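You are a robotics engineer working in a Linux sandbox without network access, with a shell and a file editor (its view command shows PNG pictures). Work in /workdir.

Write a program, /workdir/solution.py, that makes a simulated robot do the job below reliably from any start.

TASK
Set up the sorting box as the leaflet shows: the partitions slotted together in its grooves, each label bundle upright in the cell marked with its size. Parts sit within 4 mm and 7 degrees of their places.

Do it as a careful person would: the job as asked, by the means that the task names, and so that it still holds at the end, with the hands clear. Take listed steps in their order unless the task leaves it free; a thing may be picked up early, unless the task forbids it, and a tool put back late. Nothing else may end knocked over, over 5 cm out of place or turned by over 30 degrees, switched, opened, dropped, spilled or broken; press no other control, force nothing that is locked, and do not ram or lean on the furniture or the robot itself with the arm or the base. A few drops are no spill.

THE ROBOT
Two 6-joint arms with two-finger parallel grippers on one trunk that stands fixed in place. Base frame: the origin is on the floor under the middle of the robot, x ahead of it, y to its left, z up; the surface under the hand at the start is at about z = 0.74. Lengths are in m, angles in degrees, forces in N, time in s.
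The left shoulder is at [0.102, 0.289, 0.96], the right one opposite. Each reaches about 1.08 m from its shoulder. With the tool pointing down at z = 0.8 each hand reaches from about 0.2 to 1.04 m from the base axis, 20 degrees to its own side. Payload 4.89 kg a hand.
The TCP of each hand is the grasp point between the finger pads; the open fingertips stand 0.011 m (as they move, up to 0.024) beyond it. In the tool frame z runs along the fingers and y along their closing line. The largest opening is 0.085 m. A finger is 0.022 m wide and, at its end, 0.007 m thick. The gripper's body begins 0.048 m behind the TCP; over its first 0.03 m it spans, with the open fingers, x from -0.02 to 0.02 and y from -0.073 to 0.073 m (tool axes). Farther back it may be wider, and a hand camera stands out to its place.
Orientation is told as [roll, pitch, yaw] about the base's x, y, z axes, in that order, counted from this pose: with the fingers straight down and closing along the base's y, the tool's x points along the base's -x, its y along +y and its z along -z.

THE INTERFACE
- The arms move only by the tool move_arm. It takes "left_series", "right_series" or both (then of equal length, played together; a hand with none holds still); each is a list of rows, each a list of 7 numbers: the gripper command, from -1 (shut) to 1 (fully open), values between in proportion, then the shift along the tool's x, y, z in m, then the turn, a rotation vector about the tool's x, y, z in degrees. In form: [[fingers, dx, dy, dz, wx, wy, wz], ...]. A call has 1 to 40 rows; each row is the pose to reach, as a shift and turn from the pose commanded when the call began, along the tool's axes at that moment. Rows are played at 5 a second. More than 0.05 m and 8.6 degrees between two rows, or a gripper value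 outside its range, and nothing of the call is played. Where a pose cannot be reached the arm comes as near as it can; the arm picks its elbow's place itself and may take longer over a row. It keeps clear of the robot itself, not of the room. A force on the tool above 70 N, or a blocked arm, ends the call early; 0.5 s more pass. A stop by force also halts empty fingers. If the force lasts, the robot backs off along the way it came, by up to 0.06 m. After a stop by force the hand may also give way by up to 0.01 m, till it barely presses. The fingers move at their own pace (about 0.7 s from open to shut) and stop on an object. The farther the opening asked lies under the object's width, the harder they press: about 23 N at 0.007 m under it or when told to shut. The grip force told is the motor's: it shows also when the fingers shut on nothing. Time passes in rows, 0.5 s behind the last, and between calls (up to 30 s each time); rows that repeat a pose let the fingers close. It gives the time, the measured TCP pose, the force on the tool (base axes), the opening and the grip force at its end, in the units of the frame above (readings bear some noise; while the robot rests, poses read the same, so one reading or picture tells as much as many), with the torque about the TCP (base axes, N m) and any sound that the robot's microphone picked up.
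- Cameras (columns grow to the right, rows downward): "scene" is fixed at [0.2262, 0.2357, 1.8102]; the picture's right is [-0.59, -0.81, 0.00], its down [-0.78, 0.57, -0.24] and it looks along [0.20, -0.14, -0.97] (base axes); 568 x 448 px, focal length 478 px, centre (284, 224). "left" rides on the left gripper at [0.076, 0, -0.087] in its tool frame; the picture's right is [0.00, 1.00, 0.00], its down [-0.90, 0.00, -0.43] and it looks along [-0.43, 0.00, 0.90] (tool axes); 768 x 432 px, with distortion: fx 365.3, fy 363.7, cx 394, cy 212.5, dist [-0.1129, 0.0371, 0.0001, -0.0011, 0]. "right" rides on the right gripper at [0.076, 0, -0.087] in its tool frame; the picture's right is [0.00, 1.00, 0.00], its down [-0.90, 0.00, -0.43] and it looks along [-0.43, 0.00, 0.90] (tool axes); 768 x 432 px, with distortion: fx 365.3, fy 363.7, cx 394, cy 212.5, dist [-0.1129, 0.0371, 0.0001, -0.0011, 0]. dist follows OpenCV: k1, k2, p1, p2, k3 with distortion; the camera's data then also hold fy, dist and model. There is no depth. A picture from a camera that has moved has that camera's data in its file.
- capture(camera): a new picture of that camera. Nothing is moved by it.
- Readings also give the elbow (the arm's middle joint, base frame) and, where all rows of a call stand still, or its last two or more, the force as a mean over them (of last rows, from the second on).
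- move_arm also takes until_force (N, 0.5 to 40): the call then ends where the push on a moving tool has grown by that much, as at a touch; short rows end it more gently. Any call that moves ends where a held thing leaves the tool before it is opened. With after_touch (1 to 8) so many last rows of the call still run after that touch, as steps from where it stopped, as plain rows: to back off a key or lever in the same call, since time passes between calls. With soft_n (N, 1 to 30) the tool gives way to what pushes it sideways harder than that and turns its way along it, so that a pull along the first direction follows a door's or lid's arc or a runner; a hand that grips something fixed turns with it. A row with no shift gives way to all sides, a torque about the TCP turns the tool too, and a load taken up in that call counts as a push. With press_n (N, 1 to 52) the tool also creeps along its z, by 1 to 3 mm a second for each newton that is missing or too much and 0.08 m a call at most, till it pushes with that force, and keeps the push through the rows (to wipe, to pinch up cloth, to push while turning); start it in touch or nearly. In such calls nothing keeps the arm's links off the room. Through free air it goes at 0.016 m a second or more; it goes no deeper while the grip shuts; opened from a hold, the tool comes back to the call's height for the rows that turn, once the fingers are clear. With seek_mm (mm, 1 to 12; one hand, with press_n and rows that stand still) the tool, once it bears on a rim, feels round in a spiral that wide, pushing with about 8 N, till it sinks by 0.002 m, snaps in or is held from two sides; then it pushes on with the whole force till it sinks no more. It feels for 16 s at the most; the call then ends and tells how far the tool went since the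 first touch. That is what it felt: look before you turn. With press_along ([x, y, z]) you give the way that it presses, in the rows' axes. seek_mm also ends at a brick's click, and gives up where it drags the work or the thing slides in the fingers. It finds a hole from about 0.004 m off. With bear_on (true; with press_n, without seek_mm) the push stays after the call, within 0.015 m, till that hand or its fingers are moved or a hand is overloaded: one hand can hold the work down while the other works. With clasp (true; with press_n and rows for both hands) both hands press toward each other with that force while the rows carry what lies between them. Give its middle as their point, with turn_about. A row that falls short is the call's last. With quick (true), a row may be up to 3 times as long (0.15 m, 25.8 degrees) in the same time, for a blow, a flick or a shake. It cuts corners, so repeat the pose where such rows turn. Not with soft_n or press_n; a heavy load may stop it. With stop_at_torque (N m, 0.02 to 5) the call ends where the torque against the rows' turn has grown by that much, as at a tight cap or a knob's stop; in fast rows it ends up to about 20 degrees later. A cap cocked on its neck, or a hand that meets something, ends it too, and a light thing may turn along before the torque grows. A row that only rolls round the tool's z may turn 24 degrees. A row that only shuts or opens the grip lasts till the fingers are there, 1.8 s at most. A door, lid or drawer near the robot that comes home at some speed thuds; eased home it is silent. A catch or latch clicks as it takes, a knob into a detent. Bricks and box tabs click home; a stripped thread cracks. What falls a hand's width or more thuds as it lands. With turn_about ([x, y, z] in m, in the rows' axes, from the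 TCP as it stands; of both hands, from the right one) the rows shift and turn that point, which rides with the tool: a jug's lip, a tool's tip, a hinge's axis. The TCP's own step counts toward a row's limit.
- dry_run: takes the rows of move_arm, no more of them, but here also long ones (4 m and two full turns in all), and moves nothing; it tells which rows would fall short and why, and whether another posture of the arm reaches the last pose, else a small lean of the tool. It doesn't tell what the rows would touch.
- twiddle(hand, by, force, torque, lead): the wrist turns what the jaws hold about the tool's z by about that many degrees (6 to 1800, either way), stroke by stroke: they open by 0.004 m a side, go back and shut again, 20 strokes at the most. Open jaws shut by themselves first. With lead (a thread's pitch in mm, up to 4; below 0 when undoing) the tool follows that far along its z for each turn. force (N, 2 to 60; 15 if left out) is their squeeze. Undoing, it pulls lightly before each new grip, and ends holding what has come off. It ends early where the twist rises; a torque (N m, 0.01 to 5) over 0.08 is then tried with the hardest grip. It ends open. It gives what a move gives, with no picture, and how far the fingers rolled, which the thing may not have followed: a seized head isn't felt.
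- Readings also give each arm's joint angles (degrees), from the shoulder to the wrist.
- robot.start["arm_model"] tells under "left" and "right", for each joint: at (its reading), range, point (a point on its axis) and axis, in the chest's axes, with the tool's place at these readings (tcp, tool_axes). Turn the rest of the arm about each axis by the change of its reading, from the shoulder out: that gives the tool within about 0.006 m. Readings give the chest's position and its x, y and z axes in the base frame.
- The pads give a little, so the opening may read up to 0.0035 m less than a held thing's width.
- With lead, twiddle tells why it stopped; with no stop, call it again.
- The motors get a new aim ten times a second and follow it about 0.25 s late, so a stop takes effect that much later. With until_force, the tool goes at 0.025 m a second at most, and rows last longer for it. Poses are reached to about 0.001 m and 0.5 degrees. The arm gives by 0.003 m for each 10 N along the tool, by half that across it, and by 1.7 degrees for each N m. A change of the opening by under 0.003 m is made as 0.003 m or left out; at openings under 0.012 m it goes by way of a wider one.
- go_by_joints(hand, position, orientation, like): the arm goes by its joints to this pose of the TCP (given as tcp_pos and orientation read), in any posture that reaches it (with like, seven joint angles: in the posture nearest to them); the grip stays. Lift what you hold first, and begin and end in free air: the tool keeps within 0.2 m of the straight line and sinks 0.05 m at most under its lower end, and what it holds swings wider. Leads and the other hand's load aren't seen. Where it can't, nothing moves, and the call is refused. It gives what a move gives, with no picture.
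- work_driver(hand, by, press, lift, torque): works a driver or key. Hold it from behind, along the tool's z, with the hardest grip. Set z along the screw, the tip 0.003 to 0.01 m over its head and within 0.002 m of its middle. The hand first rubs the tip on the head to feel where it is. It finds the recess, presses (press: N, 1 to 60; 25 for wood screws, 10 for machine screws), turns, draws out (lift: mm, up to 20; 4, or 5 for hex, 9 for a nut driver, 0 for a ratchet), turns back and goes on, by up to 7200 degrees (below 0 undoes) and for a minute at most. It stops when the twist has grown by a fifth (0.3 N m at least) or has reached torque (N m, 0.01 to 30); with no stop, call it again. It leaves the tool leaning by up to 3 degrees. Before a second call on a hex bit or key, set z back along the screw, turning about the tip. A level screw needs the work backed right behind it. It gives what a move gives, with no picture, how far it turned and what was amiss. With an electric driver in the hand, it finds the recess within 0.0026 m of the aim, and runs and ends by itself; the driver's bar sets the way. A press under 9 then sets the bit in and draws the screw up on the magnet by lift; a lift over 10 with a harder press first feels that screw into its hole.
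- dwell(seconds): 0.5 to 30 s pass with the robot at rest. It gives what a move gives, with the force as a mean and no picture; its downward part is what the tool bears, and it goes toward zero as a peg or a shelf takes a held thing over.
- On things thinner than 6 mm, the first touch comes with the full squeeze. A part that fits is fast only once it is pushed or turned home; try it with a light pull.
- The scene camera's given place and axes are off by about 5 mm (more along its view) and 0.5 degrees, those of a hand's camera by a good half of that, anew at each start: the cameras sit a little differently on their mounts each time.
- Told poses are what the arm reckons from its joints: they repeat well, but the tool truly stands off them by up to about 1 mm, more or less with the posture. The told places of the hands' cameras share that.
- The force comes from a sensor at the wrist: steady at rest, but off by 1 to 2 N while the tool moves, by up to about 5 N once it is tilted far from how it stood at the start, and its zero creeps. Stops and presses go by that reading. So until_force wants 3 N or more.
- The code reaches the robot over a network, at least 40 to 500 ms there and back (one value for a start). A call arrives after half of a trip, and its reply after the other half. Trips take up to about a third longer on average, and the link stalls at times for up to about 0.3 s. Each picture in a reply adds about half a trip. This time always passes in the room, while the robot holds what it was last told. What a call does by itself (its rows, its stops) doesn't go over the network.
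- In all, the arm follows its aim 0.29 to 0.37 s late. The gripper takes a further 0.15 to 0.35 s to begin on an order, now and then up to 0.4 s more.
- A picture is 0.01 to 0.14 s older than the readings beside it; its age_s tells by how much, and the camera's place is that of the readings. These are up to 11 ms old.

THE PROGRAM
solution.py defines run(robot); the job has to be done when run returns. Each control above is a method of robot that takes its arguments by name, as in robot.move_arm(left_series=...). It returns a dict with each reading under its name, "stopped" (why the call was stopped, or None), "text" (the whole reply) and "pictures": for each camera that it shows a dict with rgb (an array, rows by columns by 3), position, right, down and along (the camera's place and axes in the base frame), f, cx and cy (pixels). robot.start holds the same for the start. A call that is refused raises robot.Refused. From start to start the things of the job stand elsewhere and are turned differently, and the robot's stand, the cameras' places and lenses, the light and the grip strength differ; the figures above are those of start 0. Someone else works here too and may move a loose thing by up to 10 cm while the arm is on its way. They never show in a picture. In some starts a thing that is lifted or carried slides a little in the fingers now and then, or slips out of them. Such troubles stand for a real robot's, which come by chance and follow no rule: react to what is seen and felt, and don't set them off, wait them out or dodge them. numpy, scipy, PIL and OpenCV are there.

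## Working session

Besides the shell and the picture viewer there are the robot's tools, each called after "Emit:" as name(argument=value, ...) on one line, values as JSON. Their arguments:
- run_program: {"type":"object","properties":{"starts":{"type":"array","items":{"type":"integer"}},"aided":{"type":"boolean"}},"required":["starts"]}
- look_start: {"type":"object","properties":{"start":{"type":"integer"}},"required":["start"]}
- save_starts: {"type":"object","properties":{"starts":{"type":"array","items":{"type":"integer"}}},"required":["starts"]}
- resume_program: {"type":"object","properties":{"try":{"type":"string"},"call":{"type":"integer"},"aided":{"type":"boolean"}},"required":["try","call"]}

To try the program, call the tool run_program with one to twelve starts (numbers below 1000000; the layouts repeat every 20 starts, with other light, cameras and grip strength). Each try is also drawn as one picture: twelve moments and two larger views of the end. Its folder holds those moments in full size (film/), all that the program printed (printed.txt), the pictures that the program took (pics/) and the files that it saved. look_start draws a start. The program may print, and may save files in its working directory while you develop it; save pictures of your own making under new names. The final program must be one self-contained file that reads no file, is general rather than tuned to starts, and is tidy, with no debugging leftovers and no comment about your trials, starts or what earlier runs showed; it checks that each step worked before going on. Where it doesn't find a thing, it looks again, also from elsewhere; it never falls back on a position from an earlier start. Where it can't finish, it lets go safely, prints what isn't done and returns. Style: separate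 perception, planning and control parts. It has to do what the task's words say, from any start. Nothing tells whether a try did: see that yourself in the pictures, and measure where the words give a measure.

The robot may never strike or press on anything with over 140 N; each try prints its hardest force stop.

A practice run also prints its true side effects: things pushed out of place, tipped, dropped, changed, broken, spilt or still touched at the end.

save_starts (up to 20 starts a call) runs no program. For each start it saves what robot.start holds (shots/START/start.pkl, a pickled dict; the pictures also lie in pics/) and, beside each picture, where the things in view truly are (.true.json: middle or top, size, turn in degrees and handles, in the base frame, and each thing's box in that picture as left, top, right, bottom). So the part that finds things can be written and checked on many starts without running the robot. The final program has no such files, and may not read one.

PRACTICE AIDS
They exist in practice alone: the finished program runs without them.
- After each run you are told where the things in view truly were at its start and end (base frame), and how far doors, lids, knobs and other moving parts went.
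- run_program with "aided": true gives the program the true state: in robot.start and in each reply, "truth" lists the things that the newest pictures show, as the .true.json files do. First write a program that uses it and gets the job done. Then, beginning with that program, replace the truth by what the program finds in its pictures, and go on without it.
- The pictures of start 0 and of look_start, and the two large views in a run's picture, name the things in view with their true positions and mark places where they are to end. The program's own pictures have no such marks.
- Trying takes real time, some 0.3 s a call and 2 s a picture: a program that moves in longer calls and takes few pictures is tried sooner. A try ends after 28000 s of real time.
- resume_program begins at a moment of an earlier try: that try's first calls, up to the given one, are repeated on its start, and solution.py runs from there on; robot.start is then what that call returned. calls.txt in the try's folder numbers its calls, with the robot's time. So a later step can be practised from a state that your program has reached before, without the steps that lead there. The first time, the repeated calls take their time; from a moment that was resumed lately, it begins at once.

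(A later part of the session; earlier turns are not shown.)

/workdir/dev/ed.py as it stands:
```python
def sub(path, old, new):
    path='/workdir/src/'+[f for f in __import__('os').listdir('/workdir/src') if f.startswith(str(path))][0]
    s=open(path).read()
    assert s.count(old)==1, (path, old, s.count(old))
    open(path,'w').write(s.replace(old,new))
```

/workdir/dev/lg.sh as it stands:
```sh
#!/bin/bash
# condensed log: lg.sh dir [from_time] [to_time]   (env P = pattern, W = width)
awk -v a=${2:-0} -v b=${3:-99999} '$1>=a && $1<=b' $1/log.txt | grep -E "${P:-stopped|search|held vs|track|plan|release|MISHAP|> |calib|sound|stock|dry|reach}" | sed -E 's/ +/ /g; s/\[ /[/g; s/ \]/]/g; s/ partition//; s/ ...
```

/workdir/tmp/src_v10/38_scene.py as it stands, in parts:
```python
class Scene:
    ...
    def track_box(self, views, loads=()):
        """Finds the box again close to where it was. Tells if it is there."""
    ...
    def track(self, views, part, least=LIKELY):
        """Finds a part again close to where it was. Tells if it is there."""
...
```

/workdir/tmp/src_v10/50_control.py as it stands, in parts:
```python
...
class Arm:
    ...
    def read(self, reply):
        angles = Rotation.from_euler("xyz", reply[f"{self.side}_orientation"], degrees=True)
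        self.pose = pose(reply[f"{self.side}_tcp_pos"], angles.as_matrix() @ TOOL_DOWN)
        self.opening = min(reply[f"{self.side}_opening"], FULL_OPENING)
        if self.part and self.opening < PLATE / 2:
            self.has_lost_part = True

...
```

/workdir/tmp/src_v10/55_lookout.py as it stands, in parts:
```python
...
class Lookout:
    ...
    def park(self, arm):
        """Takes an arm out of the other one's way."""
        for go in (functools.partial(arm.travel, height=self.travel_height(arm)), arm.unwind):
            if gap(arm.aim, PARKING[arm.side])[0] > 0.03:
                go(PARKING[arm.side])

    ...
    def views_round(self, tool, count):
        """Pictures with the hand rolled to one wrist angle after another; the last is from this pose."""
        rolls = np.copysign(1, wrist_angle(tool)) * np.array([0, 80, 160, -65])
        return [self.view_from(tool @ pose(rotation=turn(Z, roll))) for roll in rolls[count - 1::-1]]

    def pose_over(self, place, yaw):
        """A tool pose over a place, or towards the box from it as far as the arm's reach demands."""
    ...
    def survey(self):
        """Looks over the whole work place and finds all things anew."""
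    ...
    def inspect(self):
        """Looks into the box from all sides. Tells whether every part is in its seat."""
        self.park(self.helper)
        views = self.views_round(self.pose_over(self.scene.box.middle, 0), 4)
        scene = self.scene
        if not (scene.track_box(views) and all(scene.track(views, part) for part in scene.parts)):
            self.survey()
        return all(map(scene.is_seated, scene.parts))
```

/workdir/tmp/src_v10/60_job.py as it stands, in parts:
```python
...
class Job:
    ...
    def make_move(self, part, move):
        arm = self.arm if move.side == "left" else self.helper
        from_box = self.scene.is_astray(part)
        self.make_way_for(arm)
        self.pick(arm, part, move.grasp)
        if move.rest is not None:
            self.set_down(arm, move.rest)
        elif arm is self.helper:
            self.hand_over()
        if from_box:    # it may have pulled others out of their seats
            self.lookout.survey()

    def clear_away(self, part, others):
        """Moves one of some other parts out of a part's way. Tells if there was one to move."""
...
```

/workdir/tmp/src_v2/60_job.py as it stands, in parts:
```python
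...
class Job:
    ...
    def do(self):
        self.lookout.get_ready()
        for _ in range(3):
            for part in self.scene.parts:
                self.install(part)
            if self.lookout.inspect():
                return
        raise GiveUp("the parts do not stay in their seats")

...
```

Emit:
run_program(starts=[233,227,222,240,243,244,257,258])

```text
start 233: the program ran to its end; ended at 1044 s after 484 calls; force stops 0; side effects: none; picture: runs/025_start233/film.png
truly, at the start (base frame, m): long partition middle [0.555, 0.168, 0.766], turned -90.0 degrees; cross partition middle [0.48, 0.168, 0.77], turned -90.0 degrees; cross partition middle [0.405, 0.168, 0.77], turned -90.0 degrees; label bundle middle [0.407, -0.222, 0.773], turned -43.0 degrees; label bundle middle [0.587, -0.047, 0.773], turned 31.0 degrees; label bundle middle [0.576, -0.119, 0.773], turned -93.0 degrees; label bundle middle [0.347, -0.115, 0.773], turned -112.0 degrees; label bundle middle [0.497, -0.175, 0.773], turned -50.0 degrees; label bundle middle [0.324, 0.05, 0.77], turned -52.0 degrees; red t-shirt middle [0.635, -0.378, 0.767], its own corners (two of the hem, then the upper outer ends) [[0.724, -0.358, 0.746], [0.654, -0.299, 0.759], [0.58, -0.29, 0.755], [0.67, -0.479, 0.745]], the middle of its top edge [0.528, -0.345, 0.758], 24% lying open; shirt tray middle [0.52, -0.385, 0.76], turned -90.0 degrees; yellow t-shirt middle [0.41, -0.377, 0.766], its own corners (two of the hem, then the upper outer ends) [[0.466, -0.332, 0.76], [0.463, -0.364, 0.745], [0.407, -0.349, 0.745], [0.464, -0.481, 0.745]], the middle of its top edge [0.376, -0.393, 0.748], 23% lying open; folded teal t-shirt middle [0.485, 0.386, 0.77], turned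 -89.0 degrees; sorting box middle [0.48, 0.005, 0.772], turned -90.0 degrees; folded teal t-shirt middle [0.491, 0.391, 0.75], turned -91.0 degrees; sorting box leaflet middle [0.741, 0.054, 0.873], turned -89.0 degrees
truly, at the end (base frame, m): long partition middle [0.48, 0.005, 0.778], turned -90.0 degrees; cross partition middle [0.48, -0.018, 0.782], turned 0.0 degrees; cross partition middle [0.481, 0.03, 0.782], turned -1.0 degrees; label bundle middle [0.499, 0.053, 0.785], turned 89.0 degrees; label bundle middle [0.498, 0.005, 0.785], turned -91.0 degrees; label bundle middle [0.497, -0.043, 0.785], turned -91.0 degrees; label bundle middle [0.463, 0.053, 0.785], turned -90.0 degrees; label bundle middle [0.462, 0.005, 0.785], turned -90.0 degrees; label bundle middle [0.461, -0.043, 0.785], turned -91.0 degrees
SABOTAGE left cross partition entry 0.58
Trying again: the left cross partition has slipped out of the fingers.
Trying again: the fingers have missed the bundle M.
SABOTAGE bundle M carry 0.79
Trying again: the bundle M has slipped out of the fingers.
Trying again: the bundle M has slipped out of the fingers.
SABOTAGE box belief bundle XXL [-9.1 99.6  0. ]
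SABOTAGE bundle XXL carry 0.61
Trying again: the bundle XXL has slipped out of the fingers.
All parts are in their places.
calls 484 pics 144 cpu 160

start 227: the program ran to its end; ended at 1731 s after 694 calls; force stops 0; side effects: none; picture: runs/025_start227/film.png
truly, at the start (base frame, m): long partition middle [0.555, 0.218, 0.766], turned -90.0 degrees; cross partition middle [0.48, 0.218, 0.77], turned -90.0 degrees; cross partition middle [0.405, 0.218, 0.77], turned -90.0 degrees; label bundle middle [0.345, -0.043, 0.773], turned -91.0 degrees; label bundle middle [0.572, -0.096, 0.773], turned 111.0 degrees; label bundle middle [0.4, -0.075, 0.773], turned 53.0 degrees; label bundle middle [0.353, 0.179, 0.773], turned -61.0 degrees; label bundle middle [0.366, 0.095, 0.773], turned -133.0 degrees; label bundle middle [0.556, 0.063, 0.773], turned 101.0 degrees; folded teal t-shirt middle [0.485, 0.436, 0.77], turned -89.0 degrees; folded teal t-shirt middle [0.491, 0.441, 0.75], turned -91.0 degrees; sorting box leaflet middle [0.76, 0.036, 0.873], turned -98.0 degrees; red t-shirt middle [0.635, -0.328, 0.767], its own corners (two of the hem, then the upper outer ends) [[0.724, -0.308, 0.746], [0.654, -0.249, 0.759], [0.58, -0.24, 0.755], [0.67, -0.429, 0.745]], the middle of its top edge [0.528, -0.295, 0.758], 24% lying open; shirt tray middle [0.52, -0.335, 0.76], turned -90.0 degrees; sorting box middle [0.48, 0.055, 0.772], turned -90.0 degrees; yellow t-shirt middle [0.41, -0.327, 0.766], its own corners (two of the hem, then the upper outer ends) [[0.466, -0.282, 0.76], [0.463, -0.314, 0.745], [0.407, -0.299, 0.745], [0.464, -0.431, 0.745]], the middle of its top edge [0.376, -0.343, 0.748], 23% lying open
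truly, at the end (base frame, m): long partition middle [0.481, 0.055, 0.778], turned -91.0 degrees; cross partition middle [0.481, 0.031, 0.782], turned 179.0 degrees; cross partition middle [0.482, 0.079, 0.782], turned 179.0 degrees; label bundle middle [0.499, 0.103, 0.785], turned 91.0 degrees; label bundle middle [0.501, 0.053, 0.785], turned -90.0 degrees; label bundle middle [0.498, 0.006, 0.785], turned -91.0 degrees; label bundle middle [0.464, 0.103, 0.785], turned -92.0 degrees; label bundle middle [0.463, 0.056, 0.785], turned -91.0 degrees; label bundle middle [0.462, 0.007, 0.785], turned -90.0 degrees
SABOTAGE long partition carry 0.85
Trying again: the long partition has slipped out of the fingers.
SABOTAGE left cross partition carry 0.62
Trying again: the left cross partition has slipped out of the fingers.
Trying again: the left cross partition has slipped out of the fingers.
Trying again: the left cross partition has slipped out of the fingers.
Trying again: the left cross partition has slipped out of the fingers.
SABOTAGE right cross partition carry 0.68
Trying again: the right cross partition has slipped out of the fingers.
SABOTAGE bundle S entry 0.87
Trying again: the bundle S has slipped out of the fingers.
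SABOTAGE bundle M entry 0.79
Trying again: the bundle M has slipped out of the fingers.
SABOTAGE box belief bundle L [47.5 -7.2  0. ]
SABOTAGE bundle L carry 0.94
Trying again: the bundle L has slipped out of the fingers.
Trying again: the box is not where it was.
Trying again: the bundle XL has slipped out of the fingers.
SABOTAGE bundle XXL entry 0.56
Trying again: the bundle XXL has slipped out of the fingers.
All parts are in their places.
calls 694 pics 190 cpu 284

start 222: the program ran to its end; ended at 1433 s after 579 calls; force stops 0; side effects: none; picture: runs/025_start222/film.png
truly, at the start (base frame, m): long partition middle [0.605, 0.168, 0.766], turned -90.0 degrees; cross partition middle [0.53, 0.168, 0.77], turned -90.0 degrees; cross partition middle [0.455, 0.168, 0.77], turned -90.0 degrees; label bundle middle [0.702, -0.167, 0.755], turned 106.0 degrees; label bundle middle [0.534, -0.138, 0.773], turned 148.0 degrees; label bundle middle [0.626, -0.053, 0.773], turned 123.0 degrees; label bundle middle [0.39, 0.092, 0.773], turned -171.0 degrees; label bundle middle [0.648, 0.102, 0.773], turned -60.0 degrees; label bundle middle [0.346, -0.233, 0.755], turned -56.0 degrees; red t-shirt middle [0.685, -0.378, 0.767], its own corners (two of the hem, then the upper outer ends) [[0.774, -0.358, 0.746], [0.704, -0.299, 0.759], [0.63, -0.29, 0.755], [0.72, -0.479, 0.745]], the middle of its top edge [0.578, -0.345, 0.758], 24% lying open; folded teal t-shirt middle [0.535, 0.386, 0.77], turned -89.0 degrees; shirt tray middle [0.57, -0.385, 0.76], turned -90.0 degrees; sorting box middle [0.53, 0.005, 0.772], turned -90.0 degrees; folded teal t-shirt middle [0.541, 0.391, 0.75], turned -91.0 degrees; yellow t-shirt middle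 [0.46, -0.377, 0.766], its own corners (two of the hem, then the upper outer ends) [[0.516, -0.332, 0.76], [0.513, -0.364, 0.745], [0.457, -0.349, 0.745], [0.514, -0.481, 0.745]], the middle of its top edge [0.426, -0.393, 0.748], 23% lying open; sorting board middle [0.525, 0.01, 0.749], turned -90.0 degrees
truly, at the end (base frame, m): long partition middle [0.531, 0.005, 0.778], turned -90.0 degrees; cross partition middle [0.531, 0.029, 0.782], turned 179.0 degrees; cross partition middle [0.53, -0.019, 0.782], turned 0.0 degrees; label bundle middle [0.549, 0.052, 0.785], turned -91.0 degrees; label bundle middle [0.549, 0.004, 0.785], turned -91.0 degrees; label bundle middle [0.549, -0.043, 0.785], turned -90.0 degrees; label bundle middle [0.513, 0.054, 0.785], turned -89.0 degrees; label bundle middle [0.513, 0.004, 0.785], turned -90.0 degrees; label bundle middle [0.513, -0.043, 0.785], turned -90.0 degrees
SABOTAGE left cross partition carry 0.73
Trying again: the left cross partition has slipped out of the fingers.
SABOTAGE right cross partition entry 0.55
Trying again: the right cross partition has slipped out of the fingers.
SABOTAGE bundle XXXL entry 0.78
Trying again: the bundle XXXL has slipped out of the fingers.
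All parts are in their places.
calls 579 pics 134 cpu 154

start 240: the program ran to its end; ended at 1103 s after 449 calls; force stops 0; side effects: none; picture: runs/025_start240/film.png
truly, at the start (base frame, m): long partition middle [0.505, 0.218, 0.766], turned -90.0 degrees; cross partition middle [0.43, 0.218, 0.77], turned -90.0 degrees; cross partition middle [0.355, 0.218, 0.77], turned -90.0 degrees; label bundle middle [0.554, 0.111, 0.773], turned -98.0 degrees; label bundle middle [0.53, 0.01, 0.773], turned -154.0 degrees; label bundle middle [0.534, -0.173, 0.773], turned -54.0 degrees; label bundle middle [0.322, 0.141, 0.773], turned 175.0 degrees; label bundle middle [0.273, -0.003, 0.77], turned -35.0 degrees; label bundle middle [0.319, -0.153, 0.773], turned 45.0 degrees; red t-shirt middle [0.585, -0.328, 0.767], its own corners (two of the hem, then the upper outer ends) [[0.674, -0.308, 0.746], [0.604, -0.249, 0.759], [0.53, -0.24, 0.755], [0.62, -0.429, 0.745]], the middle of its top edge [0.478, -0.295, 0.758], 24% lying open; folded teal t-shirt middle [0.435, 0.436, 0.77], turned -89.0 degrees; folded teal t-shirt middle [0.441, 0.441, 0.75], turned -91.0 degrees; shirt tray middle [0.47, -0.335, 0.76], turned -90.0 degrees; sorting box leaflet middle [0.733, 0.048, 0.873], turned -100.0 degrees; sorting box middle [0.43, 0.055, 0.772], turned -90.0 degrees; yellow t-shirt middle [0.36, -0.327, 0.766], its own corners (two of the hem, then the upper outer ends) [[0.416, -0.282, 0.76], [0.413, -0.314, 0.745], [0.357, -0.299, 0.745], [0.414, -0.431, 0.745]], the middle of its top edge [0.326, -0.343, 0.748], 23% lying open
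truly, at the end (base frame, m): long partition middle [0.429, 0.055, 0.778], turned -90.0 degrees; cross partition middle [0.43, 0.031, 0.782], turned -180.0 degrees; cross partition middle [0.429, 0.079, 0.782], turned 1.0 degrees; label bundle middle [0.447, 0.103, 0.785], turned 90.0 degrees; label bundle middle [0.448, 0.055, 0.785], turned -89.0 degrees; label bundle middle [0.448, 0.007, 0.785], turned -90.0 degrees; label bundle middle [0.411, 0.102, 0.785], turned -89.0 degrees; label bundle middle [0.411, 0.054, 0.785], turned -91.0 degrees; label bundle middle [0.412, 0.007, 0.785], turned -90.0 degrees
SABOTAGE long partition carry 0.98
Trying again: the long partition has slipped out of the fingers.
SABOTAGE right cross partition carry 0.72
Trying again: the right cross partition has slipped out of the fingers.
SABOTAGE bundle S entry 0.74
Trying again: the bundle S has slipped out of the fingers.
SABOTAGE bundle XL carry 0.57
Trying again: the bundle XL has slipped out of the fingers.
SABOTAGE bundle XXXL carry 0.91
Trying again: the bundle XXXL has slipped out of the fingers.
All parts are in their places.
calls 449 pics 122 cpu 154

start 243: the program ran to its end; ended at 1465 s after 601 calls; force stops 0; side effects: none; picture: runs/025_start243/film.png
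truly, at the start (base frame, m): long partition middle [0.505, 0.068, 0.766], turned -90.0 degrees; cross partition middle [0.43, 0.068, 0.77], turned -90.0 degrees; cross partition middle [0.355, 0.068, 0.77], turned -90.0 degrees; label bundle middle [0.515, -0.047, 0.773], turned 48.0 degrees; label bundle middle [0.247, -0.138, 0.755], turned -126.0 degrees; label bundle middle [0.435, -0.225, 0.773], turned -92.0 degrees; label bundle middle [0.539, -0.179, 0.773], turned 115.0 degrees; label bundle middle [0.458, -0.329, 0.773], turned -176.0 degrees; label bundle middle [0.286, -0.031, 0.773], turned 97.0 degrees; red t-shirt middle [0.586, -0.477, 0.767], its own corners (two of the hem, then the upper outer ends) [[0.675, -0.458, 0.746], [0.604, -0.399, 0.759], [0.53, -0.39, 0.755], [0.621, -0.579, 0.745]], the middle of its top edge [0.478, -0.445, 0.758], 24% lying open; sorting box leaflet middle [0.742, -0.111, 0.873], turned -96.0 degrees; shirt tray middle [0.47, -0.485, 0.76], turned -90.0 degrees; folded teal t-shirt middle [0.435, 0.286, 0.77], turned -89.0 degrees; folded teal t-shirt middle [0.441, 0.292, 0.75], turned -91.0 degrees; sorting box middle [0.43, -0.095, 0.772], turned -90.0 degrees; yellow t-shirt middle [0.361, -0.477, 0.766], its own corners (two of the hem, then the upper outer ends) [[0.416, -0.432, 0.76], [0.414, -0.464, 0.745], [0.357, -0.449, 0.745], [0.414, -0.581, 0.745]], the middle of its top edge [0.326, -0.493, 0.748], 23% lying open
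truly, at the end (base frame, m): long partition middle [0.43, -0.095, 0.778], turned -90.0 degrees; cross partition middle [0.43, -0.119, 0.782], turned 180.0 degrees; cross partition middle [0.43, -0.071, 0.782], turned 0.0 degrees; label bundle middle [0.449, -0.046, 0.785], turned -90.0 degrees; label bundle middle [0.448, -0.095, 0.785], turned -91.0 degrees; label bundle middle [0.447, -0.143, 0.785], turned -90.0 degrees; label bundle middle [0.412, -0.047, 0.785], turned -87.0 degrees; label bundle middle [0.412, -0.095, 0.785], turned -90.0 degrees; label bundle middle [0.411, -0.143, 0.785], turned -90.0 degrees
SABOTAGE long partition entry 0.84
Trying again: the long partition has slipped out of the fingers.
SABOTAGE left cross partition entry 0.62
Trying again: the left cross partition has slipped out of the fingers.
SABOTAGE right cross partition carry 0.63
Trying again: the right cross partition has slipped out of the fingers.
Trying again: the right cross partition has slipped out of the fingers.
SABOTAGE bundle S entry 0.87
Trying again: the bundle S has slipped out of the fingers.
SABOTAGE bundle M carry 0.55
Trying again: the bundle M has slipped out of the fingers.
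Trying again: the bundle M has slipped out of the fingers.
SABOTAGE bundle XXXL carry 0.55
Trying again: the bundle XXXL has slipped out of the fingers.
All parts are in their places.
calls 601 pics 147 cpu 214

start 244: the program ran to its end; ended at 1123 s after 465 calls; force stops 0; side effects: none; picture: runs/025_start244/film.png
truly, at the start (base frame, m): long partition middle [0.505, 0.168, 0.766], turned -90.0 degrees; cross partition middle [0.43, 0.168, 0.77], turned -90.0 degrees; cross partition middle [0.355, 0.168, 0.77], turned -90.0 degrees; label bundle middle [0.545, 0.032, 0.773], turned 156.0 degrees; label bundle middle [0.558, -0.157, 0.773], turned 108.0 degrees; label bundle middle [0.502, -0.223, 0.773], turned 72.0 degrees; label bundle middle [0.416, -0.124, 0.773], turned 89.0 degrees; label bundle middle [0.234, -0.21, 0.755], turned -69.0 degrees; label bundle middle [0.316, -0.003, 0.773], turned 59.0 degrees; folded teal t-shirt middle [0.435, 0.386, 0.77], turned -89.0 degrees; folded teal t-shirt middle [0.441, 0.391, 0.75], turned -91.0 degrees; red t-shirt middle [0.585, -0.378, 0.767], its own corners (two of the hem, then the upper outer ends) [[0.674, -0.358, 0.746], [0.604, -0.299, 0.759], [0.53, -0.29, 0.755], [0.62, -0.479, 0.745]], the middle of its top edge [0.478, -0.345, 0.758], 24% lying open; sorting box leaflet middle [0.711, 0.041, 0.873], turned -94.0 degrees; shirt tray middle [0.47, -0.385, 0.76], turned -90.0 degrees; sorting box middle [0.43, 0.005, 0.772], turned -90.0 degrees; sorting board middle [0.425, 0.01, 0.749], turned -90.0 degrees
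truly, at the end (base frame, m): long partition middle [0.429, 0.005, 0.778], turned -91.0 degrees; cross partition middle [0.429, -0.018, 0.782], turned -1.0 degrees; cross partition middle [0.429, 0.03, 0.782], turned -1.0 degrees; label bundle middle [0.448, 0.052, 0.785], turned -91.0 degrees; label bundle middle [0.447, 0.004, 0.785], turned -91.0 degrees; label bundle middle [0.447, -0.043, 0.785], turned -90.0 degrees; label bundle middle [0.411, 0.053, 0.785], turned -89.0 degrees; label bundle middle [0.411, 0.005, 0.785], turned -91.0 degrees; label bundle middle [0.41, -0.042, 0.785], turned -91.0 degrees
SABOTAGE long partition carry 0.58
Trying again: the long partition has slipped out of the fingers.
SABOTAGE box belief bundle S [-69.2 -10.6   0. ]
Trying again: the box is not where it was.
SABOTAGE bundle XXL carry 0.51
Trying again: the bundle XXL has slipped out of the fingers.
All parts are in their places.
calls 465 pics 132 cpu 157

start 257: the program ran to its end; ended at 1115 s after 486 calls; force stops 0; side effects: none; picture: runs/025_start257/film.png
truly, at the start (base frame, m): long partition middle [0.555, 0.168, 0.766], turned -90.0 degrees; cross partition middle [0.48, 0.168, 0.77], turned -90.0 degrees; cross partition middle [0.405, 0.168, 0.77], turned -90.0 degrees; label bundle middle [0.484, -0.204, 0.773], turned -19.0 degrees; label bundle middle [0.424, -0.206, 0.773], turned -110.0 degrees; label bundle middle [0.593, 0.029, 0.773], turned 59.0 degrees; label bundle middle [0.353, 0.069, 0.773], turned 148.0 degrees; label bundle middle [0.298, -0.188, 0.755], turned 117.0 degrees; label bundle middle [0.449, -0.144, 0.773], turned 31.0 degrees; yellow t-shirt middle [0.41, -0.377, 0.766], its own corners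 (two of the hem, then the upper outer ends) [[0.466, -0.332, 0.76], [0.463, -0.364, 0.745], [0.407, -0.349, 0.745], [0.464, -0.481, 0.745]], the middle of its top edge [0.376, -0.393, 0.748], 23% lying open; shirt tray middle [0.52, -0.385, 0.76], turned -90.0 degrees; red t-shirt middle [0.635, -0.378, 0.767], its own corners (two of the hem, then the upper outer ends) [[0.724, -0.358, 0.746], [0.654, -0.299, 0.759], [0.58, -0.29, 0.755], [0.67, -0.479, 0.745]], the middle of its top edge [0.528, -0.345, 0.758], 24% lying open; folded teal t-shirt middle [0.485, 0.386, 0.77], turned -89.0 degrees; sorting box middle [0.48, 0.005, 0.772], turned -90.0 degrees; folded teal t-shirt middle [0.491, 0.391, 0.75], turned -91.0 degrees; sorting board middle [0.475, 0.01, 0.749], turned -90.0 degrees
truly, at the end (base frame, m): long partition middle [0.478, 0.005, 0.778], turned -90.0 degrees; cross partition middle [0.478, -0.018, 0.782], turned 0.0 degrees; cross partition middle [0.478, 0.029, 0.782], turned 0.0 degrees; label bundle middle [0.497, 0.053, 0.785], turned 90.0 degrees; label bundle middle [0.497, 0.005, 0.785], turned -90.0 degrees; label bundle middle [0.496, -0.043, 0.785], turned -91.0 degrees; label bundle middle [0.461, 0.055, 0.785], turned -90.0 degrees; label bundle middle [0.461, 0.006, 0.785], turned -89.0 degrees; label bundle middle [0.46, -0.043, 0.785], turned -90.0 degrees
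SABOTAGE box belief right cross partition [7.8 1.9 0. ]
SABOTAGE bundle S carry 0.58
Trying again: the bundle S has slipped out of the fingers.
All parts are in their places.
calls 486 pics 118 cpu 124

start 258: the program ran to its end; ended at 1106 s after 484 calls; force stops 0; side effects: none; picture: runs/025_start258/film.png
truly, at the start (base frame, m): long partition middle [0.555, 0.168, 0.766], turned -90.0 degrees; cross partition middle [0.48, 0.168, 0.77], turned -90.0 degrees; cross partition middle [0.405, 0.168, 0.77], turned -90.0 degrees; label bundle middle [0.546, -0.225, 0.773], turned 2.0 degrees; label bundle middle [0.476, -0.187, 0.773], turned -4.0 degrees; label bundle middle [0.347, -0.061, 0.773], turned -138.0 degrees; label bundle middle [0.565, 0.018, 0.773], turned -76.0 degrees; label bundle middle [0.591, -0.085, 0.773], turned -82.0 degrees; label bundle middle [0.375, -0.192, 0.773], turned -130.0 degrees; folded teal t-shirt middle [0.485, 0.386, 0.77], turned -89.0 degrees; folded teal t-shirt middle [0.491, 0.391, 0.75], turned -91.0 degrees; sorting box middle [0.48, 0.005, 0.772], turned -90.0 degrees; sorting board middle [0.475, 0.01, 0.749], turned -90.0 degrees; red t-shirt middle [0.635, -0.378, 0.767], its own corners (two of the hem, then the upper outer ends) [[0.724, -0.358, 0.746], [0.654, -0.299, 0.759], [0.58, -0.29, 0.755], [0.67, -0.479, 0.745]], the middle of its top edge [0.528, -0.345, 0.758], 24% lying open; sorting box leaflet middle [0.798, -0.019, 0.873], turned -91.0 degrees; shirt tray middle [0.52, -0.385, 0.76], turned -90.0 degrees
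truly, at the end (base frame, m): long partition middle [0.479, 0.005, 0.778], turned -89.0 degrees; cross partition middle [0.479, -0.02, 0.782], turned 1.0 degrees; cross partition middle [0.479, 0.029, 0.782], turned 1.0 degrees; label bundle middle [0.498, 0.054, 0.785], turned -89.0 degrees; label bundle middle [0.497, 0.005, 0.785], turned -89.0 degrees; label bundle middle [0.497, -0.044, 0.785], turned -89.0 degrees; label bundle middle [0.46, 0.052, 0.785], turned -89.0 degrees; label bundle middle [0.462, 0.004, 0.785], turned -88.0 degrees; label bundle middle [0.462, -0.044, 0.785], turned -89.0 degrees
SABOTAGE long partition carry 0.8
Trying again: the long partition has slipped out of the fingers.
SABOTAGE right cross partition carry 0.96
Trying again: the right cross partition has slipped out of the fingers.
SABOTAGE bundle S entry 0.69
Trying again: the bundle S has slipped out of the fingers.
SABOTAGE bundle M carry 0.52
Trying again: the bundle M has slipped out of the fingers.
SABOTAGE bundle XL entry 0.96
Trying again: the bundle XL has slipped out of the fingers.
All parts are in their places.
calls 484 pics 126 cpu 150
```

```bash
cd /workdir; grep -n "MISHAP" runs/025_start227/log.txt | cut -c1-100; P="STOP|stopped|held vs|MISHAP|> |plan |search_f" W=200 dev/lg.sh runs/025_start227 330 800 | head -70
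```

```text
72: 118.8 MISHAP the long partition has slipped out of the fingers
106: 190.2 MISHAP the left cross partition has slipped out of the fingers
167: 322.8 MISHAP the left cross partition has slipped out of the fingers
282: 537.9 MISHAP the left cross partition has slipped out of the fingers
338: 650.6 MISHAP the left cross partition has slipped out of the fingers
440: 821.3 MISHAP the right cross partition has slipped out of the fingers
585:1060.4 MISHAP the bundle S has slipped out of the fingers
625:1146.8 MISHAP the bundle M has slipped out of the fingers
662:1212.9 MISHAP the bundle L has slipped out of the fingers
721:1320.8 MISHAP the box is not where it was
805:1450.6 MISHAP the bundle XL has slipped out of the fingers
886:1581.0 MISHAP the bundle XXL has slipped out of the fingers
 344.2 search_fallen left cross q0.62 [488.5 48.6 761.8] [59.6 -23.7 -32.5] dbg7
 344.2 > search_for left cross
 344.2 > survey
 376.8 > look_at left cross
 398.9 > look_round left cross
 418.9 search_fallen left cross q0.47 [666.1 -98. 784.4] [-70.4 65.1 57.] dbg10
 441.9 search_fallen left cross q1.01 [488.6 1.9 789.9] [-43.4 -99.6 -98.7] dbg11
 441.9 > fetch left cross
 441.9 > look_at left cross
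 457.4 plan left left cross None
 464.5 plan right left cross ('grasp', '[-22. -17. 39.7] [-84.3 37.3 37.3]', 34, 54, 'cost 0.9', False)
 464.5 > pick right left cross
 487.2 > hand_over
 512.8 > survey
 537.9 #203 l rows 21 at [479.7 3.3 992.5] off [-48.9 13.5 -0.3] [-0.3 -0.3 36.6] op 0.0 F [-0.3 0.1 0.9] j7 70 STOP17 held thing left the tool; the comma
 537.9 MISHAP the left cross has slipped out of the fingers
 537.9 > recover
 540.3 > look_round left cross
 559.1 search_fallen left cross q1.05 [505.7 -1.8 797.] [34.7 -107.2 -107.] dbg13
 559.1 > fetch left cross
 559.1 > look_at left cross
 577.8 plan left left cross None
 584.9 plan right left cross ('grasp', '[-9.8 0. 14.8] [-68.3 68.3 -69.9]', 74, 85, 'cost 4.2', False)
 584.9 > pick right left cross
 607.4 > hand_over
 635.7 > survey
 650.6 #248 l rows 8 at [512.4 185.2 1018.] off [-0.2 0.2 0.1] [0.2 -0.2 -0.1] op 0.0 F [-0.5 0. 0.1] j7 9 STOP8 held thing left the tool; the comman heard: thud
 650.6 MISHAP the left cross has slipped out of the fingers
 650.6 > recover
 653.0 > look_round left cross
 672.1 search_fallen left cross q1.09 [497.8 140.8 750.7] [-86.9 3.8 -3.4] dbg15
 672.1 > fetch left cross
 672.1 > look_at left cross
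 690.9 plan left left cross None
 696.6 plan right left cross ('grasp', '[3.5 0. 19.5] [83.1 -83.1 -59.1]', 74, 85, 'cost 6.5', False)
 696.6 > pick right left cross
 720.5 > hand_over
 747.5 > insert
 766.8 held vs seat True [0.3 -0.9 49.6] [0.1 5.8 0.] dbg17
 771.3 held vs seat True [0. -0.3 33.4] [-0.1 6.7 0.7] dbg18
 775.0 held vs seat True [-0.1 -0. 27.4] [-0.1 0.2 0.4] dbg19
 787.2 > fetch right cross
 787.2 > look_at right cross
```

```bash
cd /workdir && python - <<'E'
exec(open('/workdir/dev/ed.py').read())
sub(55, '''        """Looks into the box from all sides. Tells whether every part is in its seat."""
        self.park(self.helper)
        views = self.views_round(self.pose_over(self.scene.box.middle, 0), 4)
        scene = self.scene
        if not (scene.track_box(views) and all(scene.track(views, part) for part in scene.parts)):
            self.survey()
''', '''        """Looks from all sides whether the seated parts are still there. Tells if all are seated."""
        scene = self.scene
        self.park(self.helper)
        views = self.views_round(self.pose_over(scene.box.middle, 0), 4)
        seated = list(filter(scene.is_seated, reversed(scene.parts)))
        loads = [self.arm.load] if self.arm.part else []
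        if not (scene.track_box(views) and all(scene.track(views, part) for part in seated)):
            self.survey()
'''.replace("        loads = [self.arm.load] if self.arm.part else []\n", ""))
sub(60, '''            self.lookout.survey()

    def clear_away''', '''            self.lookout.inspect()

    def clear_away''')
E
python dev/unused.py; awk 'length>110{print FILENAME": "FNR}' src/*.py; grep -n "def inspect" -A 10 src/55_lookout.py; cp -r src tmp/src_v11; dev/build.sh "dict(partition=0.5,bundle=0.5,entry=0.3,share=(0.8,1.0),box=0.2,seed=5)"
```

```text
['_', '__init__', 'run']
155:    def inspect(self):
156-        """Looks from all sides whether the seated parts are still there. Tells if all are seated."""
157-        scene = self.scene
158-        self.park(self.helper)
159-        views = self.views_round(self.pose_over(scene.box.middle, 0), 4)
160-        seated = list(filter(scene.is_seated, reversed(scene.parts)))
161-        if not (scene.track_box(views) and all(scene.track(views, part) for part in seated)):
162-            self.survey()
163-        return all(map(scene.is_seated, scene.parts))
164-
165-
```

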